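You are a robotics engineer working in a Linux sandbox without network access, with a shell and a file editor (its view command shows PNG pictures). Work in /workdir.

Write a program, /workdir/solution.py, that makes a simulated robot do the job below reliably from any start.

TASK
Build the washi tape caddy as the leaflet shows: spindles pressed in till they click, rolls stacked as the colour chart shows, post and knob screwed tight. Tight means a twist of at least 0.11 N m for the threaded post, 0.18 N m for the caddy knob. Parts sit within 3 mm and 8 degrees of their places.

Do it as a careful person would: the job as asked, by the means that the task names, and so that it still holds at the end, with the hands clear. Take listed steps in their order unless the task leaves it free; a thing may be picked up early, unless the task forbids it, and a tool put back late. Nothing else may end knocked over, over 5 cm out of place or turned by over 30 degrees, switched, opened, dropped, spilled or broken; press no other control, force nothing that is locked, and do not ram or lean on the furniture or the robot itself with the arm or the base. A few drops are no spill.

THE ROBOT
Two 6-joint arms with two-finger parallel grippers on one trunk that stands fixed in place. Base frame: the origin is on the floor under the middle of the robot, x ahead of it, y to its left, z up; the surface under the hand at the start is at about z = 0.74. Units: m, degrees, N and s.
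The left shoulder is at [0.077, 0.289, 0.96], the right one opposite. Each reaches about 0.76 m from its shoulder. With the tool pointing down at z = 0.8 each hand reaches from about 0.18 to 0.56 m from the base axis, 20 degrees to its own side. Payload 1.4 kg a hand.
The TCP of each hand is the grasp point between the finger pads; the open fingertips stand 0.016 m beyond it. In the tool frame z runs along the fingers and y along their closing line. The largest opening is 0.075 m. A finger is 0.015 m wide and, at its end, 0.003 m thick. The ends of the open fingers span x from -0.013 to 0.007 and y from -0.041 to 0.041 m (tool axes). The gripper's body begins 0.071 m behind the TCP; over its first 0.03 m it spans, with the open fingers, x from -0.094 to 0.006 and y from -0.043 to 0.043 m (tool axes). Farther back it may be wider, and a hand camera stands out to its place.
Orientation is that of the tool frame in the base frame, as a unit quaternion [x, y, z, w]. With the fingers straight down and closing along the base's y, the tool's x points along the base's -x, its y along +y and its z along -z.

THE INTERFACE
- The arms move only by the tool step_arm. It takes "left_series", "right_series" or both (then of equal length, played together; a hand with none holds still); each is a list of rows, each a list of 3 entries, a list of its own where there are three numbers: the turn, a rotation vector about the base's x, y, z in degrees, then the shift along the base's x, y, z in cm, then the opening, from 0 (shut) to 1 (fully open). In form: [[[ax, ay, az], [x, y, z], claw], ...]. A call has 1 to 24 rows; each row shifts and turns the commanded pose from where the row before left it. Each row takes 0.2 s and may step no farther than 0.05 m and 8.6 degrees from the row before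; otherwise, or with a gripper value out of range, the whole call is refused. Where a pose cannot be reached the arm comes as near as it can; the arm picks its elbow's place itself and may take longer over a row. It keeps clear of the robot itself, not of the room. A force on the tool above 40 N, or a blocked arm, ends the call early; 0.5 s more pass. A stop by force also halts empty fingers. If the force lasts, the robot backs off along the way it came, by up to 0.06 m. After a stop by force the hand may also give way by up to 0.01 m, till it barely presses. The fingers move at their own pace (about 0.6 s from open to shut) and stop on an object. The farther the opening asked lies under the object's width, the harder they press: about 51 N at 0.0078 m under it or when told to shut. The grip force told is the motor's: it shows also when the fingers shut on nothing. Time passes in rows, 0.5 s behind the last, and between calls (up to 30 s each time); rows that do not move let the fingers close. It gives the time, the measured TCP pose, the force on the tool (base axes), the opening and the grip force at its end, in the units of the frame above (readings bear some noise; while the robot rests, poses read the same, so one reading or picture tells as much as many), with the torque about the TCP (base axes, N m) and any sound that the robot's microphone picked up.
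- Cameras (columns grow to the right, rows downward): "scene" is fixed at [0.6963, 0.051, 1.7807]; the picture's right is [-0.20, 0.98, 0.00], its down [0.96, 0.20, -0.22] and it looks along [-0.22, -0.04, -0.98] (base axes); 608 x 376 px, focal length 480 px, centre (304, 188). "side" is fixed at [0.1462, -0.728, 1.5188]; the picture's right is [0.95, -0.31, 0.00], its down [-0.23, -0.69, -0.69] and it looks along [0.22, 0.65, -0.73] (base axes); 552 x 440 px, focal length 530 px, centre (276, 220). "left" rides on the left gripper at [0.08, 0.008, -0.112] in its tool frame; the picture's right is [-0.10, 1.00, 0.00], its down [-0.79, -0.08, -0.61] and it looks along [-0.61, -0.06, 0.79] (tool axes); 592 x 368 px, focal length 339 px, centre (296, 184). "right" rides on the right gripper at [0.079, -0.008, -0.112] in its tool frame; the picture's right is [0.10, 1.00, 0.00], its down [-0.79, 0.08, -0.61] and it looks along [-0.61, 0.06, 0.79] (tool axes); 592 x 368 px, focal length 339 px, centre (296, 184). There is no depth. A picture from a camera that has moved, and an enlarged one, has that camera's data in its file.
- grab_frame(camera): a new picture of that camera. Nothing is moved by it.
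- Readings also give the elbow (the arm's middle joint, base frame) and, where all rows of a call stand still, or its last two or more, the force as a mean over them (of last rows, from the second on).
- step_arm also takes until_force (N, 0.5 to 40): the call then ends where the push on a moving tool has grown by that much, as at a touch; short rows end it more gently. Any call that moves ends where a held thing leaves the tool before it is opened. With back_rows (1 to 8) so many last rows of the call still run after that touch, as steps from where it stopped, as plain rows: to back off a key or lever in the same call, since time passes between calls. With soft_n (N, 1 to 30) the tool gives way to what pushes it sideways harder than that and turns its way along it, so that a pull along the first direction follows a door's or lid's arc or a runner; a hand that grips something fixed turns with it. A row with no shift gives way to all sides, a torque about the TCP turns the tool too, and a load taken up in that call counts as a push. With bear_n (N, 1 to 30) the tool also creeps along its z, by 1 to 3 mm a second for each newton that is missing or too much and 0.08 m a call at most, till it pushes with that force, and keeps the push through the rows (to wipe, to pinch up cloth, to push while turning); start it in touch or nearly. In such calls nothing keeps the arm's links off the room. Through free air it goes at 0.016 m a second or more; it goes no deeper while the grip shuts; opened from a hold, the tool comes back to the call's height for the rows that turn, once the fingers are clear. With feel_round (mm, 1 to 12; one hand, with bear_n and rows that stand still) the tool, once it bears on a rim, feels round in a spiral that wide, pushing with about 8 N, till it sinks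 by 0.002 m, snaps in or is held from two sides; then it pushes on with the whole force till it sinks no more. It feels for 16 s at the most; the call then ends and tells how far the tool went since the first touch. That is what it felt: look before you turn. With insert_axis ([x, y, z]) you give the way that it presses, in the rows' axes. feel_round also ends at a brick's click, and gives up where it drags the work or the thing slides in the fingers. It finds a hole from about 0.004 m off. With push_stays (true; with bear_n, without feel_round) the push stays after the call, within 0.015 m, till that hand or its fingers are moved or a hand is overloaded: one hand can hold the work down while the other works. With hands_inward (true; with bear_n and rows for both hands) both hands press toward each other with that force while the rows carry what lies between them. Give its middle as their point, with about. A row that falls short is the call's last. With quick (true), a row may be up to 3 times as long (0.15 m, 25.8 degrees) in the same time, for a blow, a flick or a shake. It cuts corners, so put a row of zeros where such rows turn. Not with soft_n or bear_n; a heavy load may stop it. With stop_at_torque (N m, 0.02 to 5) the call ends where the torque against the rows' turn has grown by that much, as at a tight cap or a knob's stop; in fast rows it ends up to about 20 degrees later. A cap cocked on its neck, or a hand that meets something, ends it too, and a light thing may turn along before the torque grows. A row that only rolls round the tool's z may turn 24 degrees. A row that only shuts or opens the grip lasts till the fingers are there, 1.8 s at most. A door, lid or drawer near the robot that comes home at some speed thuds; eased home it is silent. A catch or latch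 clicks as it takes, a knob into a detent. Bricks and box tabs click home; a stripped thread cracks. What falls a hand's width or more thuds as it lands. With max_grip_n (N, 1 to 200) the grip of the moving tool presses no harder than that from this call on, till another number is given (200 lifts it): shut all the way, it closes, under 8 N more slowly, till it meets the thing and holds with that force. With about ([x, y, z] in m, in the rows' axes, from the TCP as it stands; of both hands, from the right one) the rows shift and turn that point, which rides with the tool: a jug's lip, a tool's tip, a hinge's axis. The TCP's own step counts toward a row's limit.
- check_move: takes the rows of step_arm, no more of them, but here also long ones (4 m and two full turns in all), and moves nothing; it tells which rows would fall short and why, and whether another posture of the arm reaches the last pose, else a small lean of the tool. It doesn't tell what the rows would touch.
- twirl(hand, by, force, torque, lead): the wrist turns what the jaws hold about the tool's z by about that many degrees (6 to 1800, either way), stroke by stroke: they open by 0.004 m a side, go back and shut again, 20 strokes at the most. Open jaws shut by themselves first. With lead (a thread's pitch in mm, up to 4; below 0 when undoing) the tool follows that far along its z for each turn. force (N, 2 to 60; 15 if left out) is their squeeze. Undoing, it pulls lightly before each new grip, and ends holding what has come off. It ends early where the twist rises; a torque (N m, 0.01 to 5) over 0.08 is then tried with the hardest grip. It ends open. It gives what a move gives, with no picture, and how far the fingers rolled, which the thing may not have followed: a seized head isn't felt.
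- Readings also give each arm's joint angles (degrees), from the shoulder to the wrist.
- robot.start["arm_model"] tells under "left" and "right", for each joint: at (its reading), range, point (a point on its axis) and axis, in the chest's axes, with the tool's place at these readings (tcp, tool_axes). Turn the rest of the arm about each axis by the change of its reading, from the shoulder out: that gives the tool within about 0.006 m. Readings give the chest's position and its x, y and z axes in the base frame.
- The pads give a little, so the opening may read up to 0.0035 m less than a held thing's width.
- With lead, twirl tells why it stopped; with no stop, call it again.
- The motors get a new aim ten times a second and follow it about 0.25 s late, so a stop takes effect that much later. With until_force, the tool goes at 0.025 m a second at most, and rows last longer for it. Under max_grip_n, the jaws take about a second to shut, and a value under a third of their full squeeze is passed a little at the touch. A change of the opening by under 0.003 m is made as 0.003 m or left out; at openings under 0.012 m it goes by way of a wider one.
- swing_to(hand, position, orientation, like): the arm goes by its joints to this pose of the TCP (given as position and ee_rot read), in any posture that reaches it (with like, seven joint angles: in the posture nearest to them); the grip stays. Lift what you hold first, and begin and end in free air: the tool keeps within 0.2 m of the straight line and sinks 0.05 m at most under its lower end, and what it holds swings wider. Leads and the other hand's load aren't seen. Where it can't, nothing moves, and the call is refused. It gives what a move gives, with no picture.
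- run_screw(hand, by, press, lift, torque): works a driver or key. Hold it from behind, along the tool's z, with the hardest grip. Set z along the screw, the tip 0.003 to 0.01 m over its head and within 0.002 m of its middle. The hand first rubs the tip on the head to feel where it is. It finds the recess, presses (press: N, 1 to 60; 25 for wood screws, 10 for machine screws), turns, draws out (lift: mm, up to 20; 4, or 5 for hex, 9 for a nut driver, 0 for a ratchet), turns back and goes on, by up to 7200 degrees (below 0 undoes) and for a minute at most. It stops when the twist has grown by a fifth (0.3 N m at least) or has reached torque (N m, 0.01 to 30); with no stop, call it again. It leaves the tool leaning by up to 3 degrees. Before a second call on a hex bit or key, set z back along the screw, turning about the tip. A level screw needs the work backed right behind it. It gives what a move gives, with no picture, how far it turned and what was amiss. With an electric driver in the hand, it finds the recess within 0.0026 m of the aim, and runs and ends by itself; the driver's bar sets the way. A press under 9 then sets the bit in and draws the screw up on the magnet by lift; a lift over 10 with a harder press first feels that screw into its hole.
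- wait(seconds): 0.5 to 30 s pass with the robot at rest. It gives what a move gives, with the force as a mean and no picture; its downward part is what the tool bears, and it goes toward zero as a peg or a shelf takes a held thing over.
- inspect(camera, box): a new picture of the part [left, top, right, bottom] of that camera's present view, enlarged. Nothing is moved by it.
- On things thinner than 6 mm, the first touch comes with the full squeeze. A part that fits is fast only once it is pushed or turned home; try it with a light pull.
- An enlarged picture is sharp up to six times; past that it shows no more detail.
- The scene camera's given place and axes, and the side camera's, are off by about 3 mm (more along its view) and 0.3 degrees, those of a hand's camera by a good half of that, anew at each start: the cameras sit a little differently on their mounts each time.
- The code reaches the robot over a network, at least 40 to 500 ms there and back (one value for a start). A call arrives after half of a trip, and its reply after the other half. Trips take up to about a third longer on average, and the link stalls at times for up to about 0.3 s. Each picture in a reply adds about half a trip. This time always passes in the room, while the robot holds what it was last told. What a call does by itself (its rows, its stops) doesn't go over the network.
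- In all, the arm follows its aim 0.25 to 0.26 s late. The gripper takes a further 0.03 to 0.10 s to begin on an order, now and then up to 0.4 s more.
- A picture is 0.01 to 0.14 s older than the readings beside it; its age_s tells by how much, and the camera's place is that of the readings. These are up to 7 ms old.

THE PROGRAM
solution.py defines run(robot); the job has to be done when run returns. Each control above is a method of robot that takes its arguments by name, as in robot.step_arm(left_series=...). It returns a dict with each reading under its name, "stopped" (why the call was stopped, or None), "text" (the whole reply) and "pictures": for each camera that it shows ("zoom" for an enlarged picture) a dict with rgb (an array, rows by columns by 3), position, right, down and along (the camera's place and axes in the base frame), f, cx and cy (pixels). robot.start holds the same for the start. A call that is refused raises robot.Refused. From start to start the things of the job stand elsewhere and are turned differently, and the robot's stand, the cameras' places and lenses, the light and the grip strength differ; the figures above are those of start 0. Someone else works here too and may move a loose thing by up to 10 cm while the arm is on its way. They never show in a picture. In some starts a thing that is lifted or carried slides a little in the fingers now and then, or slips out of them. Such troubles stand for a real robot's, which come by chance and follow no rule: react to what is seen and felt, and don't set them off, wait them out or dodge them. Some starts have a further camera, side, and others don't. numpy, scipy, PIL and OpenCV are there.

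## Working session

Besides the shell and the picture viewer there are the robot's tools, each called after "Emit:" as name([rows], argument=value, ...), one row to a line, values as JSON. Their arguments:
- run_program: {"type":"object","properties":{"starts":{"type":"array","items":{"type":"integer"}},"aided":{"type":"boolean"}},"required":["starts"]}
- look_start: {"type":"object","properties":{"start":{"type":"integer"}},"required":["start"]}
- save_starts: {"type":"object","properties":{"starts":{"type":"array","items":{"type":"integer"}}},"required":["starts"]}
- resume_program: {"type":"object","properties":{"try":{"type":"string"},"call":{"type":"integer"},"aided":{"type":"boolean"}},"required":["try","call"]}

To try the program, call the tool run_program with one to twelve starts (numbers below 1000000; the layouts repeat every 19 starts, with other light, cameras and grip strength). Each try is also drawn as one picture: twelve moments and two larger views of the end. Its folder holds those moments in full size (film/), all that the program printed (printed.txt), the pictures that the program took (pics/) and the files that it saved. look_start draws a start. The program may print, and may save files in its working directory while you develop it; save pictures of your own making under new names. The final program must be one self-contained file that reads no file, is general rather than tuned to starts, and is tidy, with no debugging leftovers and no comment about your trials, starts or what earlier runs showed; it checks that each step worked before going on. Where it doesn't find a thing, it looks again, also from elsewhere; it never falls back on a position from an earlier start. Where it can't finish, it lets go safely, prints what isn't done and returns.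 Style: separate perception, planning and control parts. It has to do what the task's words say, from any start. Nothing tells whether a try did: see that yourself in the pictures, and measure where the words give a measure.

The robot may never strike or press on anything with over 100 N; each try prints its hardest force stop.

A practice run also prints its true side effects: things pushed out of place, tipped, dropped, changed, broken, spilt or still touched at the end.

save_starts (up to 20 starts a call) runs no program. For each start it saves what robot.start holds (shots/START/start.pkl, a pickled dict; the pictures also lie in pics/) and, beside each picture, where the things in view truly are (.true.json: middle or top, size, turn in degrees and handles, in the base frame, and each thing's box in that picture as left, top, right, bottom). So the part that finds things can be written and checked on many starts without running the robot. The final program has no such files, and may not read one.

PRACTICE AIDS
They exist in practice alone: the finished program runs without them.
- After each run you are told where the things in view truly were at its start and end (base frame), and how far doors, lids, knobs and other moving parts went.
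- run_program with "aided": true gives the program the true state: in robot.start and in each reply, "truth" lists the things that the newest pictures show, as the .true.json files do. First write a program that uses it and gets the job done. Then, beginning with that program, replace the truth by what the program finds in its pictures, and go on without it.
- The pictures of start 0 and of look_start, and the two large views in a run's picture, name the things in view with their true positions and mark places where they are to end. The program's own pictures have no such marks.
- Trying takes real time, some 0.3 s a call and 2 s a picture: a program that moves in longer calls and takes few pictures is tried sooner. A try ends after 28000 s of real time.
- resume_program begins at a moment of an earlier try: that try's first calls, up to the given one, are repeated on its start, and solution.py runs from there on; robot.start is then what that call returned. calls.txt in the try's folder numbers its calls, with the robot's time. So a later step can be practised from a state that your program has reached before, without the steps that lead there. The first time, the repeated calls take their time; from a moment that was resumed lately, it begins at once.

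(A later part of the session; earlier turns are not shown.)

```bash
cd /workdir && ls && wc -l src/* && cat build.sh && cat src/70_work.py
```

```text
build.sh
calib1.py
calib2.py
calib3.py
calib4.py
dev.py
devlib.py
e2.py
e3.py
e4.py
lib0.py
meas.py
measure2.py
mock.py
mont.py
pics
replay.py
runs
shots
solution.py
src
start0
t_cal.py
t_cal2.py
t_cal3.py
t_fing.py
t_plan.py
t_show.py
t_spot.py
t_spot2.py
t_within.py
tmp
x_1.py
x_2.py
x_3.py
x_4.py
x_5.py
x_6.py
x_collect.py
x_dev.py
x_lib.py
    25 src/10_head.py
   468 src/20_geometry.py
    89 src/25_linkage.py
   281 src/30_fit.py
   110 src/35_spot.py
   274 src/40_survey.py
   110 src/45_calibrate.py
   451 src/50_plan.py
   220 src/60_arm.py
   513 src/70_work.py
   148 src/80_job.py
    14 src/90_run.py
  2703 total
#!/bin/bash
# ./build.sh            final program (log lines stripped)
# ./build.sh x_3.py     program with the development harness
cd /workdir
if [ $# -gt 0 ]; then cat src/[0-9]*.py x_dev.py "$@" > solution.py
else cat src/[0-9]*.py | grep -Ev '^\s*(note|ckpt)\(' > solution.py; fi
class Workbench:
    """Both arms and what they know of the table: moves them about and looks at the work."""

    CALIBRATION_VIEWS, SEARCH_VIEWS = 7, 12
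    SEEN, CLEAR = 0.4, 0.62

    def __init__(self, robot):
        self.link, self.scene = Link(robot), Scene()
        self.assembly, self.phantoms, self.lost = [], [], []
        self.arms = {hand: Arm(self.link, hand) for hand in HANDS}
        self.planner = Planner(self.scene, {hand: arm.calibration for hand, arm in self.arms.items()})

    def other(self, arm):
        return self.arms[HANDS[arm.hand == HANDS[0]]]

    @property
    def base(self):
        return self.assembly[0]

    def loose(self, step):
        """The parts on the table that would do for a step."""
        return [part for part in self.scene.all(step.shape) if part not in self.assembly and part.colour == step.colour]

    def blockers(self, *but):
        """All that may stand between a camera and the parts that it looks at."""
        return [part for part in self.scene.parts if part not in but and part.shape not in (MAT, CHART)] + self.own_parts()

    def own_parts(self):
        return [ROBOT_BENCH] + [blocker for arm in self.arms.values() for blocker in (arm.gripper, arm.links)]

    # ---- Getting about

    def travel(self, arm, joints, opening=None):
        """Takes an arm to joint readings, clear of the things on the table."""
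        balls = Gripper.balls(round(max(arm.opening, opening or 0), 3))
        if arm.held:
            skin = apply(arm.grip, arm.held.shape.skin(12 * MM))
            balls = np.r_[balls, np.c_[skin, np.zeros(len(skin))]]
        idle = self.other(arm)
        obstacles = self.planner.obstacles(arm.held) + [idle.links, Part(Cluster(Gripper.BULK), idle.pose)]
        route = self.planner.route(arm.hand, arm.joints, joints, balls, obstacles)
        arm.drift, arm.anchored, arm.lag = np.eye(4), False, arm.lag / 2
        arm.asked = arm.asked if opening is None else opening
        arm.follow(route)

    def rest(self, arm, joints):
        if length(joints - arm.joints) > 5 * DEG:
            self.travel(arm, joints)

    def post_lookout(self, arm):
        self.rest(arm, self.planner.lookouts[arm.hand])

    def travel_to(self, arm, pose, opening=None):
        """Takes a hand to a pose, once the other one is out of its way."""
        self.post_lookout(self.other(arm))
        arm.drift = np.eye(4)
        self.travel(arm, arm.joints_at(pose), opening)

    def park(self):
        for arm in sorted(self.arms.values(), key=lambda arm: abs(arm.pose[1, 3])):
            self.rest(arm, self.planner.parking(arm.hand))

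    # ---- Looking over the table

    def survey(self, wanted):
        """Checks the loose parts against the scene camera's view, and searches it for those that are not known."""
        self.park()
        search = Search(self.scene, self.link.scene_views(Search.WORKSPACE), self.own_parts(), phantoms=self.phantoms)
        doubted = search.recheck([part for part in self.scene.parts
                                  if part not in self.assembly and part.shape not in (MAT, CHART)])
        note("doubted", [part.name for part in doubted])
        search.run(wanted)
        Search.restore(self.scene, doubted)
        self.lost += [part for part in doubted if part not in self.scene.parts]
        return search

    def overview(self, arm, joints):
        """A hand's view of the table from a stance, or None. The known parts in it calibrate the arm."""
        calibration = arm.calibration
        try:
            self.travel(arm, joints)
        except Mishap:
            return None
        picture = self.link.picture(arm.hand)
        read = View.told_pose(picture) @ inverse(calibration.told_camera)
        calibration.see_fingers(picture, arm.opening)
        view = View(picture, arm.pose @ calibration.camera)
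        for wide in (False, True)[calibration.doubt(read) > DEG:]:
            camera, fit = locate_camera(self.scene.parts, view, [arm.gripper, ROBOT_BENCH], wide)
            if fit.support > 0.5:
                break
        if fit.support > self.SEEN:
            calibration.learn(read, camera, fit)
            view.pose = camera
        elif calibration.doubt(read) > DEG:
            return None
        return view, Gripper(view.pose @ inverse(calibration.camera), arm.opening)

    def calibrate(self, arm):
        """Learns how the arm truly stands; gives the overviews that it took for that."""
        arm.calibration.see_fingers(self.link.lenses[arm.hand], self.link.robot.start[f"{arm.hand}_grip_width"])
        stances, overviews = list(self.planner.calibration_stances(arm.hand, self.CALIBRATION_VIEWS)), []
        joints = stances[0]
        while stances:
            stances.sort(key=lambda stance: abs(stance - joints).max())
            joints = stances.pop(0)
            overviews.append(self.overview(arm, joints))
        self.travel(arm, self.planner.parking(arm.hand))
        return [overview for overview in overviews if overview]

    def search_closely(self, wanted):
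        """Goes over the table with the hands' cameras till the wanted parts are found; first where they were last."""
        shapes = [shape for shape, *_ in wanted]
        stances = self.planner.search_stances([part.middle for part in self.lost if part.shape in shapes][-2:])
        for _ in range(self.SEARCH_VIEWS):
            if Search.lacks(self.scene, wanted):
                hand, joints = next(stances)
                idle = self.other(self.arms[hand])
                self.rest(idle, self.planner.parking(idle.hand))
                overview = self.overview(self.arms[hand], joints)
                if overview:
                    Search.within_sight(self.scene, *overview, self.phantoms).run(wanted)

    # ---- Looking at the assembly

    def follow_assembly(self, view, shift, spin):
        """Finds the base, which is loose, within a shift and a spin of where it was."""
        centre = self.base.pose[:3, 3]
        fit = seek_edges(self.assembly, [view], centre, spread([0.02, 0.02, 3], [3, 3, 0.05]), 2 * MM,
                         self.blockers(*self.assembly), shifts_within(shift, 3 * MM, X, Y), turns_within(spin, 4 * DEG, Z, centre))
        note("  follow", fit)
        if fit.support > self.SEEN:
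            moved = fit.motion @ self.base.pose
            motion = frame(np.r_[moved[:2, 3], centre[2]], turn(Z * bearing(moved[:3, 0]))) @ inverse(self.base.pose)
            for part in self.assembly:
                part.pose = motion @ part.pose
        return fit.support > self.SEEN

    def find_assembly(self):
        """Looks for the base in the scene camera, with the arms out of the way."""
        self.park()
        for shift in (0.03, 0.12):
            view = View(self.link.picture("scene", None, bounds(self.assembly, shift)))
            if self.follow_assembly(view, shift, 56 * DEG):
                return self.planner.choose_lookouts()
        raise Mishap("the base is not found")

    def anchor(self, arm, view):
        """Corrects an arm's drift, and its view, by the sight of the assembly."""
        centre, doubt = self.base.pose[:3, 3], spread([0.4, 0.4, 1.5], 3)
        blockers = self.blockers(*self.assembly)
        fit = fit_edges(self.assembly, [view], centre, doubt, 7 * MM, blockers)
        if fit.support < self.CLEAR:
            wide = seek_edges(self.assembly, [view], centre, doubt, 2 * MM, blockers,
                              shifts_within(12 * MM, 3 * MM, X, Y, Z), turns_within(4 * DEG, 4 * DEG, Z, centre))
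            fit = max(fit, wide, key=lambda fit: fit.merit)
        note("  anchor", arm.hand, fit)
        arm.anchored = fit.support > self.SEEN
        if arm.anchored:
            arm.drift, view.pose = inverse(fit.motion) @ arm.drift, inverse(fit.motion) @ view.pose
            if arm.held:
                arm.held.pose = arm.pose @ arm.grip
        return arm.anchored

    def watch(self, watcher, parts=(), spin=12 * DEG):
        """The idle hand's view of some parts at the assembly, or None if it doesn't show the base.

        Once the hand is anchored, its views tell how the base moves.
        """
        view = watcher.look(np.r_[bounds([*parts, *self.assembly], 15 * MM)])
        seen = self.follow_assembly(view, 12 * MM, spin) if watcher.anchored else self.anchor(watcher, view)
        return view if seen else None

    def both_views(self, arm, part):
        """The views of a part at the assembly through the other hand's camera and through the hand's own."""
        side = self.watch(self.other(arm), [part])
        own = arm.look(np.r_[bounds([part], 10 * MM), bounds([self.base], 2 * MM)])
        if not self.anchor(arm, own) and side is None:
            raise Mishap("the base is not where it was")
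        return [own] if side is None else [own, side]

    def see_reversed(self, part, views, merit, blockers):
        """Whether the part fits the views better end for end than with a merit; its pose is put right then."""
        for twin in part.lookalikes:
            fit = fit_edges([twin], views, twin.middle, spread(1, 2), 4 * MM, blockers)
            note("  reversed", fit.merit, "against", merit)
            if fit.support > self.SEEN and fit.merit > 1.04 * merit:
                part.pose = fit.motion @ twin.pose
                return True
        return False

    def see_held(self, arm, whole=False):
        """Finds how the held part stands to the assembly; where it shows whole, also which way up it is.

        It may have slid or turned between the pads; that is believed where it fits the pictures much better.
        """
        part, views = arm.held, self.both_views(arm, arm.held)
        axes, pads, blockers = arm.pose[:3, :3], apply(arm.pose, Z * 9 * MM), self.blockers(part)
        near = fit_edges([part], views, pads, spread((1, 1.5, 1), (2, 1, 2), axes), 3 * MM, blockers)
        wide = seek_edges([part], views, pads, spread((0.5, 1.5, 0.5), (1.5, 0.7, 1.5), axes), MM, blockers,
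                          shifts_within(16 * MM, 1.5 * MM, axes[:, 0], axes[:, 2]), turns_within(21 * DEG, 3 * DEG, axes[:, 1], pads))
        marks = bounds([part], 0.0)
        apart = np.linalg.norm(apply(wide.motion, marks) - apply(near.motion, marks), axis=1).max()
        wide.seen = min(wide.seen, near.seen)
        fit = wide if wide.merit > near.merit * np.interp(apart, (3 * MM, 9 * MM), (1, 1.35)) else near
        note("  held", fit, "near" if fit is near else "wide", near.merit, wide.merit, apart / MM)
        seen = part.at(fit.motion @ part.pose)
        if isinstance(part.shape, Turned):
            seen.pose[:3, :3] = turn_onto(part.axis, seen.axis) @ part.pose[:3, :3]
        if not (whole and self.see_reversed(seen, views, fit.merit, blockers)) and fit.support < self.SEEN:
            raise Mishap(f"the {part.name} is not seen in the hand")
        part.pose, arm.grip = seen.pose, inverse(arm.pose) @ seen.pose

    def see_seated(self, part, step, views):
        """How far above its seat a part stands; infinite if it is not seen there."""
        seat, middle = self.base.pose @ step.seat, step.entries[0] / 2
        yaw = bearing(seat[:3, 0]) if part.shape is PLATE else bearing(part.pose[:3, 0])
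        guess = part.at(frame(seat[:3, 3] + Z * middle, turn(Z * yaw)))
        play = {ROLL: 1.5, PLATE: 0.6}.get(part.shape, 0.25)
        shifts = shifts_within(middle + 2 * MM, 0.75 * MM, Z)[:, None] @ shifts_within(play * MM, 1.4 * MM, X, Y)
        fit = seek_edges([guess], views, guess.middle, spread(play, (play, play, 1.5)), 0.8 * MM, self.blockers(part),
                         shifts.reshape(-1, 4, 4))
        note("  seated", fit, (apply(fit.motion, guess.pose[:3, 3]) - seat[:3, 3]) / MM)
        if fit.support < self.SEEN:
            return np.inf
        part.pose = fit.motion @ guess.pose
        return part.pose[2, 3] - seat[2, 3]


class Handling:
    """What the hands do with a part: take it up, bring it to its seat and make it fast."""

    ARM_DOUBT = spread(0.4, 2.5)
    PECKS, PECK_DEPTH, PECK_RISE, DRAG = 10, 5.5 * MM, 3.5 * MM, 10 * MM
    TORQUES = {POST: 0.2, KNOB: 0.26}
    STROKES, SWEEP, PROVING_SWEEP, STROKE_PUSH = 80, 104 * DEG, 50 * DEG, 11

    def __init__(self, bench):
        self.bench, self.planner = bench, bench.planner
        self.handled, self.last_hold = None, None

    # ---- Picking up and setting down

    def approach(self, step, part, transfer, lift):
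        """Brings open fingers over a part. The more often the step has failed, the less room they ask for."""
        arm = self.bench.arms[transfer.hand]
        self.handled, self.last_hold = part, (arm.hand, inverse(part.pose) @ transfer.pick)
        if transfer.cost > Planner.WORST_COST * max(len(step.failures), 1):
            raise Mishap(f"no hand can get at the {part.name}")
        opening = GRASPS[part.shape].width + 2 * Planner.PICK_MARGIN
        self.bench.travel_to(arm, self.planner.hover(part, transfer.pick, lift), opening)
        return arm

    def close_on(self, arm, part, pick, lift):
        """Lowers the open fingers round a part and shuts them."""
        arm.move(raised(pick, 0.7 * lift), raised(pick, 0.5 * MM), pace=0.015)
        arm.settle(pick, 1.2 * MM)
        arm.shut(GRASPS[part.shape].squeeze)
        note("shut", arm.opening, arm.told("grasp_force"), dif(arm.pose, pick))
        if not arm.spans(part.shape):
            raise Mishap(f"the fingers did not close on the {part.name}")
        miss = inverse(pick) @ arm.pose
        arm.held, arm.grip = part, frame(-miss[:3, 3] * [1, 0, 1]) @ inverse(pick) @ part.pose
        return arm

    def regrasp(self, step):
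        """Takes hold of a step's part where it stands on its seat."""
        transfer, lift = self.planner.regrip(step.part, step), step.lift + 10 * MM
        arm = self.approach(step, step.part, transfer, lift)
        if not self.bench.anchor(arm, arm.look(bounds(self.bench.assembly, 15 * MM))):
            raise Mishap("the base is not where it was")
        return self.close_on(arm, step.part, transfer.pick, lift)

    def grasp(self, step, part, transfer):
        """Closes a hand on a loose part; None if the part is not quite where the transfer expects it."""
        bench, arm = self.bench, self.approach(step, part, transfer, Planner.PICK_LIFT)
        view, blockers = arm.look(bounds([part], 0.035)), bench.blockers(part)
        doubt = self.ARM_DOUBT + rest_doubt(part, 1.5)
        fit = fit_edges([part], [view], part.middle, doubt, 7 * MM, blockers)
        if fit.support < bench.CLEAR or part.lying:
            spin = 24 * DEG * (part.lying or part.shape is PLATE)
            wide = seek_edges([part], [view], part.middle, doubt, 1.5 * MM, blockers,
                              shifts_within(24 * MM, 2 * MM, X, Y), turns_within(spin, 4 * DEG, Z, part.middle))
            fit = max(fit, wide, key=lambda fit: fit.merit)
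        note("pick", part.name, arm.hand, transfer.cost, fit)
        seen = part.at(fit.motion @ part.pose)
        if part.lying and bench.see_reversed(seen, [view], fit.merit, blockers):
            part.pose = seen.pose
            return None
        if fit.support < bench.SEEN or exposure(seen, view.eye, bench.scene.screens(part)) < 0.4:
            bench.phantoms.append(part.at(part.pose))
            raise Mishap(f"the {part.name} is not where it was")
        if length(fit.pivot - part.middle) > 8 * MM or length(turn_vector(fit.motion[:3, :3])) > 8 * DEG:
            part.pose = seen.pose
            return None
        arm.drift = inverse(fit.motion) @ arm.drift
        return self.close_on(arm, part, transfer.pick, Planner.PICK_LIFT)

    def fetch(self, step):
        """Takes up the handiest part for a step, in a grasp that suits its seat; by way of the mat if need be."""
        choices = self.bench.loose(step)
        if not choices:
            raise Mishap(f"the {step.name} is not found")
        for _ in range(6):
            part, transfer = self.planner.choose(choices, step)
            arm, choices = self.grasp(step, part, transfer), [part]
            if arm:
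                arm.move(raised(arm.pose, Planner.PICK_LIFT), pace=0.02)
                if transfer.stop is None:
                    return arm
                self.set_down(arm, [transfer.stop])
        raise Mishap(f"the {step.name} could not be taken up")

    def set_down(self, arm, stops):
        """Lays the held part on the mat, in the first of some poses that the hand can bring it to."""
        part = arm.held
        landing = self.planner.landing(arm.hand, part, arm.grip, list(stops))
        if landing is None:
            raise Mishap(f"the {part.name} can't be laid down")
        down, stop = landing
        self.bench.travel_to(arm, raised(down, 30 * MM))
        arm.move(raised(down, 12 * MM), pace=0.015)
        arm.bear(raised(down, -2 * MM))
        arm.ease()
        self.let_go(arm, raised(down, Planner.PICK_LIFT), Planner.PICK_MARGIN)
        part.pose, self.handled = stop, None

    def let_go(self, arm, retreat, margin):
        arm.open(GRASPS[arm.held.shape].width + 2 * margin)
        arm.move(retreat, pace=0.02)

    # ---- Bringing a part to its seat

    def present(self, arm, step):
        """Carries the held part to above its seat; gives the pose on the base at which it is to be let go."""
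        bench, part = self.bench, arm.held
        if bench.watch(bench.other(arm)) is None:
            raise Mishap("the base is not where it was")
        limit = Planner.WORST_COST
        for _ in range(3):
            grip = arm.grip
            release, cost = self.planner.release(arm.hand, part, step, grip)
            if cost > limit:
                break
            release, limit = inverse(bench.base.pose) @ release, min(limit, max(cost, Planner.FAIR_COST) + 2)
            bench.travel_to(arm, self.over(step, release, step.lift) @ inverse(grip))
            bench.see_held(arm, whole=True)
            slid = difference(arm.grip, grip)
            if length(slid[:3]) < 5 * DEG and length(slid[3:]) < 7 * MM:
                return release
        raise Mishap(f"the {part.name} sits badly in the hand")

    def over(self, step, release, height):
        """The pose of a part at a height over its seat."""
        return self.bench.base.pose @ raised(release, step.seat[2, 3] + height - release[2, 3])

    def engage(self, arm, step, release):
        """Sets the held part onto its peg or into its hole.

        It is lowered a little way; where it is stopped short it is rubbed round, or lifted, set right by
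        what the cameras show, and tried again. After some misses the tries go round the likeliest place.
        """
        bench, part = self.bench, arm.held
        bench.link.clicked = False
        entries, bias, pecks, home = list(step.entries), np.zeros(3), 0, bench.base.pose[:3, 3]
        for _ in range(self.PECKS + 6):
            aside = 1.1 * step.play * heading(pecks * 137 * DEG) * (pecks > 2 and pecks % 3 > 0)
            above, below = (shifted(self.over(step, release, entries[0] + rise), aside - bias) @ inverse(arm.grip)
                            for rise in (self.PECK_RISE, -self.PECK_DEPTH))
            miss = difference(self.over(step, release, entries[0] + self.PECK_RISE), part.pose)
            corner = raised(arm.pose, miss[5]) if miss[5] > 0 else raised(above, -miss[5])
            if length(miss[3:]) > 9 * step.play or length(miss[3:5]) > 3.5 * step.play:
                note("align", miss / UN)
                arm.move(corner, above, pace=0.012)
                bench.see_held(arm)
                continue
            arm.lead(arm.path(corner, above), 0.01)
            arm.queue()
            arm.bear(below, pace=0.003)
            error, sunk = self.see_entry(arm, step, release, entries[0])
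            note("peck", pecks, "before", miss / UN, "after", np.r_[0, 0, 0, error / MM], "aside", aside[:2] / MM, arm.told("wrist_force"))
            if not sunk:
                bias += 0.5 * np.r_[error[:2] - aside[:2], 0]
                pecks += 1
                if part.shape in (SPINDLE, POST) and length(error[:2]) < 3.5 * MM:
                    self.circle(arm, shifted(below, -error * [1, 1, 0]))
                    error, sunk = self.see_entry(arm, step, release, entries[0])
                    note("circled", error / MM, sunk, arm.told("wrist_force"))
            if sunk:
                entries.pop(0)
                if not entries:
                    step.part = part
                    return
            if pecks == self.PECKS or length(bench.base.pose[:3, 3] - home) > self.DRAG:
                break
        raise Mishap(f"the {part.name} does not go on")

    def see_entry(self, arm, step, release, entry):
        """How far the held part is from an entry, and whether it has sunk past it."""
        self.bench.see_held(arm)
        error = arm.held.pose[:3, 3] - self.over(step, release, entry)[:3, 3]
        return error, error[2] + length(error[:2]) / 2 < -step.bite

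    def circle(self, arm, centre):
        """Rubs the held part round on a rim under a light push, so that it slips over it."""
        ring = [shifted(centre, 3 * MM * min(k / 3, 1, (14 - k) / 2) * heading(k * 60 * DEG)) for k in range(1, 15)]
        arm.bear(*ring, pace=0.0045, push=3)

    # ---- Making it fast

    def slide_home(self, arm, step, release):
        """Lowers a roll or the plate as far as the fingers have room, and lets it go."""
        part = arm.held
        down, up = (self.over(step, release, height) @ inverse(arm.grip)
                    for height in (release[2, 3] - step.seat[2, 3] - 0.5 * MM, step.clear + 12 * MM))
        arm.bear(down, pace=0.01)
        note("slid", dif(arm.pose, down), arm.told("wrist_force"))
        if arm.pose[2, 3] > down[2, 3] + 8 * MM:
            arm.bear(arm.pose)
        self.let_go(arm, up, Planner.PLACE_MARGIN)
        step.fastened = True

    def press_home(self, arm, step, release):
        """Presses a spindle down, harder and harder, till it clicks. One that isn't in its socket is kept in hand."""
        bench, part = self.bench, arm.held
        level = (bench.base.pose @ step.seat)[2, 3]
        home = raised(arm.pose, level - part.pose[2, 3])
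        for push in (10, 15, 20, 25, 30):
            if not bench.link.clicked and length(arm.told("wrist_force")) < 31:
                arm.bear(home, push=push, pace=0.012)
                note("press", push, dif(arm.pose, home), arm.told("wrist_force"), arm.told("torque"))
        arm.bear(home, pace=0.02)
        note("eased", dif(arm.pose, home), arm.told("wrist_force"))
        step.fastened = bench.link.clicked
        if not step.fastened:
            bench.see_held(arm)
            if part.pose[2, 3] - level > step.entries[0] - 2 * MM:
                step.part = None
                raise Mishap(f"the {part.name} has missed its socket")
            step.fastened = part.pose[2, 3] - level < 0.7 * MM
        self.let_go(arm, self.planner.way_out(arm.hand, home, 35 * MM), Planner.PICK_MARGIN)
        if not step.fastened:
            raise Mishap(f"the {part.name} has not clicked")

    def screw_home(self, arm, step, release):
        """Turns the post or the knob stroke by stroke, till the torque stops one stroke and at once the next.

        The base is loose. The hand presses it down so that it doesn't turn along, and each
        stroke draws it back towards where it stood.
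        """
        bench, part = self.bench, arm.held
        home, stopped = bench.base.pose[:3, 3], False
        height = part.pose[2, 3] - (bench.base.pose @ step.seat)[2, 3]
        for _ in range(self.STROKES):
            proving = stopped
            poses = self.turn_back(arm, step, height, self.PROVING_SWEEP if proving else self.SWEEP)
            pull = (home - bench.base.pose[:3, 3]).clip(-3 * MM, 3 * MM) * (not proving)
            turned, stopped = self.turn_on(arm, step, shifted(poses, np.linspace(0, 1, len(poses))[:, None] * pull), proving)
            if stopped and proving and turned < 15 * DEG:
                break
            view = bench.watch(bench.other(arm), [part], 56 * DEG)
            if view is None:
                raise Mishap("the base is not where it was")
            seen = bench.see_seated(part, step, [view])
            height = seen if np.isfinite(seen) else height
        else:
            raise Mishap(f"the {part.name} does not get tight")
        arm.move(self.planner.way_out(arm.hand, arm.pose, 40 * MM), pace=0.02)
        step.fastened = True

    def turn_back(self, arm, step, height, sweep):
        """Takes open fingers back round the part, and gives the poses of the next stroke.

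        A hand that still holds the part starts from where it is, so that the thread catches first.
        """
        hold = inverse(arm.grip) if arm.held else self.last_hold[1]
        yaw = bearing(arm.pose[:3, 1]) - bearing(hold[:3, 1])
        step.part.pose = frame(apply(self.bench.base.pose, step.seat[:3, 3]) + Z * height, turn(Z * yaw))
        angles = self.planner.stroke(arm.hand, step.part, hold, 2 * np.pi if arm.held else sweep)
        if len(angles) < 6:
            raise Mishap(f"there is no room to turn the {step.name}")
        if arm.held:
            angles = np.linspace(0, np.clip(angles[-1], -sweep, 0), 20)
        else:
            arm.lead(arm.path(*step.part.pose @ spins(np.linspace(0, angles[0], 12)) @ hold), ease=0.1)
            arm.finish()
        return step.part.pose @ spins(angles) @ hold

    def turn_on(self, arm, step, poses, slowly):
        """Grips, turns through one stroke and lets go; gives the angle, and whether the torque ended it."""
        grasps, joints, push = GRASPS[step.shape], arm.joints_at(poses), self.STROKE_PUSH
        arm.lead(joints[:1])
        arm.asked = 0.0
        arm.queue()
        arm.lead(joints[:1], 0.015, push)
        arm.finish(max_grip_n=grasps.squeeze)
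        if not arm.spans(step.shape):
            raise Mishap(f"the fingers did not close on the {step.name}")
        start = arm.pose
        arm.lead(joints, push=push, ease=0.1, turn_pace=2.5 * DEG if slowly else Arm.TURN_PACE)
        stopped = arm.play(stop_at_torque=self.TORQUES[step.shape])
        turned = wrap(bearing(start[:3, 1]) - bearing(arm.pose[:3, 1]))
        note("turned", turned / DEG, "of", len(poses) * 4, slowly, dif(arm.pose, poses[int(np.argmin([length(difference(pose, arm.pose)[:3]) for pose in poses]))]), arm.opening, arm.told("wrist_force"), arm.told("torque"))
        if stopped and "torque" not in stopped:
            raise Blocked(f"the {arm.hand} arm was stopped: {stopped}")
        arm.lead(arm.wanted[None], 0.02)
        arm.queue()
        arm.open(grasps.width + 2 * Planner.PICK_MARGIN)
        if arm.pose[2, 3] > poses[0, 2, 3] + 7 * MM:
            raise Mishap(f"the hand has slipped up the {step.name}")
        return turned, bool(stopped)
```

```bash
cd /workdir && cat src/80_job.py src/90_run.py && cat src/10_head.py
```

```text
class Job:
    """Goes through the steps of the leaflet, and puts right what goes wrong."""

    ATTEMPTS = 9

    def __init__(self, robot):
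        self.bench = Workbench(robot)
        self.hands, self.steps = Handling(self.bench), None
        self.troubles = (Mishap, robot.Refused, ValueError, LookupError)

    def prepare(self):
        """Finds the parts, reads the chart and calibrates the arms."""
        bench, scene = self.bench, self.bench.scene
        chart = None
        for _ in range(3):
            if chart is None or not scene.all(BASE):
                views = bench.survey(Search.USUAL).views
                chart = read_chart(scene, views, bench.own_parts()) if scene.all(CHART) else None
        if not scene.all(BASE):
            raise Mishap("the base is not found")
        base = scene.the(BASE)
        base.pose = frame(base.pose[:3, 3], turn(Z * wrap(bearing(base.pose[:3, 0]), 120 * DEG)))
        bench.assembly = [base]
        bench.planner.take_stock()
        note("parts", len(scene.parts), chart)
        for arm in bench.arms.values():
            for view, gripper in bench.calibrate(arm):
                if Search.lacks(scene, Search.USUAL):
                    Search.within_sight(scene, view, gripper).run(Search.USUAL)
                if chart is None and scene.all(CHART):
                    chart = read_chart(scene, [view], [gripper])
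            note("calibration", len(arm.calibration.sightings), arm.calibration.offsets / DEG, len(scene.parts))
        bench.search_closely(Search.USUAL)
        bench.planner.take_stock()
        if chart is None:
            raise Mishap("the colour chart can't be read")
        self.steps = leaflet_steps(chart)
        ckpt(self, 0)

    def work(self):
        """Does the steps in their order; after a mishap it puts things right and tries the step again."""
        while self.steps:
            step = self.steps[0]
            for attempt in range(self.ATTEMPTS):
                try:
                    note("STEP", step.name, self.bench.link.reply["time"])
                    if attempt:
                        self.recover(step)
                    self.perform(step)
                    break
                except self.troubles as trouble:
                    note("MISHAP", trouble)
                    print(f"{step.name}: {trouble}")
                    step.failures += [self.hands.last_hold] * (self.hands.last_hold is not None)
            else:
                raise Mishap(f"the {step.name} has failed {self.ATTEMPTS} times")
            self.bench.assembly.append(step.part)
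            self.steps.pop(0)
            ckpt(self, len(self.bench.assembly) - 1)

    def withdraw(self):
        """Leaves the hands empty and clear of the table, whatever state the work is in."""
        for _ in range(3):
            with contextlib.suppress(*self.troubles):
                if self.steps:
                    self.empty_hands(self.steps[0])
                return self.bench.park()

    def perform(self, step):
        """Does a step, or what is left of it, and checks that the part is home."""
        bench, hands = self.bench, self.hands
        if step.part is None:
            arm = hands.fetch(step)
            release = hands.present(arm, step)
            hands.engage(arm, step, release)
        else:
            seat = bench.base.pose @ step.seat
            if step.part.pose[2, 3] - seat[2, 3] < step.tolerance and (step.fastened or not GRASPS[step.shape].push):
                return
            bench.link.clicked = False
            arm = hands.regrasp(step)
            release = inverse(bench.base.pose) @ step.part.pose
            release[:3, 3] = step.seat[:3, 3]
        make_fast = {POST: hands.screw_home, KNOB: hands.screw_home, SPINDLE: hands.press_home}
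        make_fast.get(step.shape, hands.slide_home)(arm, step, release)
        step.part.pose = hands.over(step, release, 0)
        if not bench.see_seated(step.part, step, bench.both_views(arm, step.part)) < step.tolerance:
            raise Mishap(f"the {step.name} is not seen to be home")

    def empty_hands(self, step):
        """Lets go of what is on its seat, lays down what else is held, and lifts the hands clear."""
        bench = self.bench
        for arm in bench.arms.values():
            arm.rows = []
            if arm.held is None or arm.held is step.part or not arm.spans(arm.held.shape):
                if arm.asked == 0:
                    arm.lead(arm.wanted[None])
                    arm.queue()
                    arm.open(min(max(arm.opening, GRASPS[step.shape].width) + 8 * MM, Gripper.FULL_OPENING))
            rise = bench.base.pose[2, 3] + 0.12 - arm.pose[2, 3]
            if arm.held:
                rise = min(rise + 0.03, 25 * MM)
            if rise > 5 * MM:
                with contextlib.suppress(Blocked):
                    arm.move(bench.planner.way_out(arm.hand, arm.pose, rise), pace=0.012)
            if arm.held:
                self.hands.set_down(arm, bench.planner.stops(arm.held))

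    def recover(self, step):
        """Frees the hands, and finds out anew where the base and the loose parts are."""
        bench, scene = self.bench, self.bench.scene
        self.empty_hands(step)
        if self.hands.handled in scene.parts and self.hands.handled not in bench.assembly:
            scene.parts.remove(self.hands.handled)
            bench.lost.append(self.hands.handled)
        bench.find_assembly()
        if step.part and self.on_seat(step):
            return
        search = bench.survey(Search.USUAL)
        wanted = [kind for kind in Search.USUAL + Search.FALLEN if kind[0] is step.shape]
        if self.lacks(step):
            search.run(wanted)
        if self.lacks(step) and not self.on_seat(step):
            bench.search_closely(wanted)
            if self.lacks(step):
                bench.phantoms.clear()

    def lacks(self, step):
        """Whether fewer parts of the step's kind are known than the steps that are left need."""
        needed = [other for other in self.steps if (other.shape, other.colour) == (step.shape, step.colour)]
        return len(self.bench.loose(step)) < len(needed)

    def on_seat(self, step):
        """Looks from both sides whether the step's part stands on its seat, and notes it if so."""
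        bench = self.bench
        part = Part(step.shape, bench.base.pose @ step.seat, step.colour)
        for arm in bench.arms.values():
            bench.post_lookout(arm)
        views = [bench.watch(arm, [part.at(raised(part.pose, step.entries[0]))]) for arm in bench.arms.values()]
        views = [view for view in views if view]
        if views and np.isfinite(bench.see_seated(part, step, views)):
            bench.scene.parts.append(part)
            step.part = self.hands.handled = part
        else:
            step.part, step.fastened = None, False
        return step.part is not None


def run(robot):
    job = Job(robot)
    try:
        job.prepare()
        job.work()
    except job.troubles as trouble:
        print(f"Stopped: {trouble}.")
    job.withdraw()
    if job.steps is None:
        print("Not done: the whole caddy.")
    elif job.steps:
        print("Not done: " + ", ".join(step.name for step in job.steps) + ".")
    else:
        print("The caddy is built.")
"""Builds the washi tape caddy: post, spindles, rolls, plate and knob.

The file has four parts. GEOMETRY holds the shapes of the parts and of the gripper.
PERCEPTION finds those shapes in pictures. PLANNING chooses grasps and ways.
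CONTROL moves the arms, and checks each step of the leaflet before it goes on.
Poses are 4 x 4 matrices, lengths are in metres unless they are marked MM.
"""
import contextlib
import functools
import itertools

import cv2
import numpy as np
from scipy.optimize import least_squares, linear_sum_assignment
from scipy.spatial import ConvexHull
from scipy.spatial.transform import Rotation

cv2.setNumThreads(1)

MM = 0.001
DEG = np.pi / 180
X, Y, Z = np.eye(3)
HANDS = ("left", "right")
```

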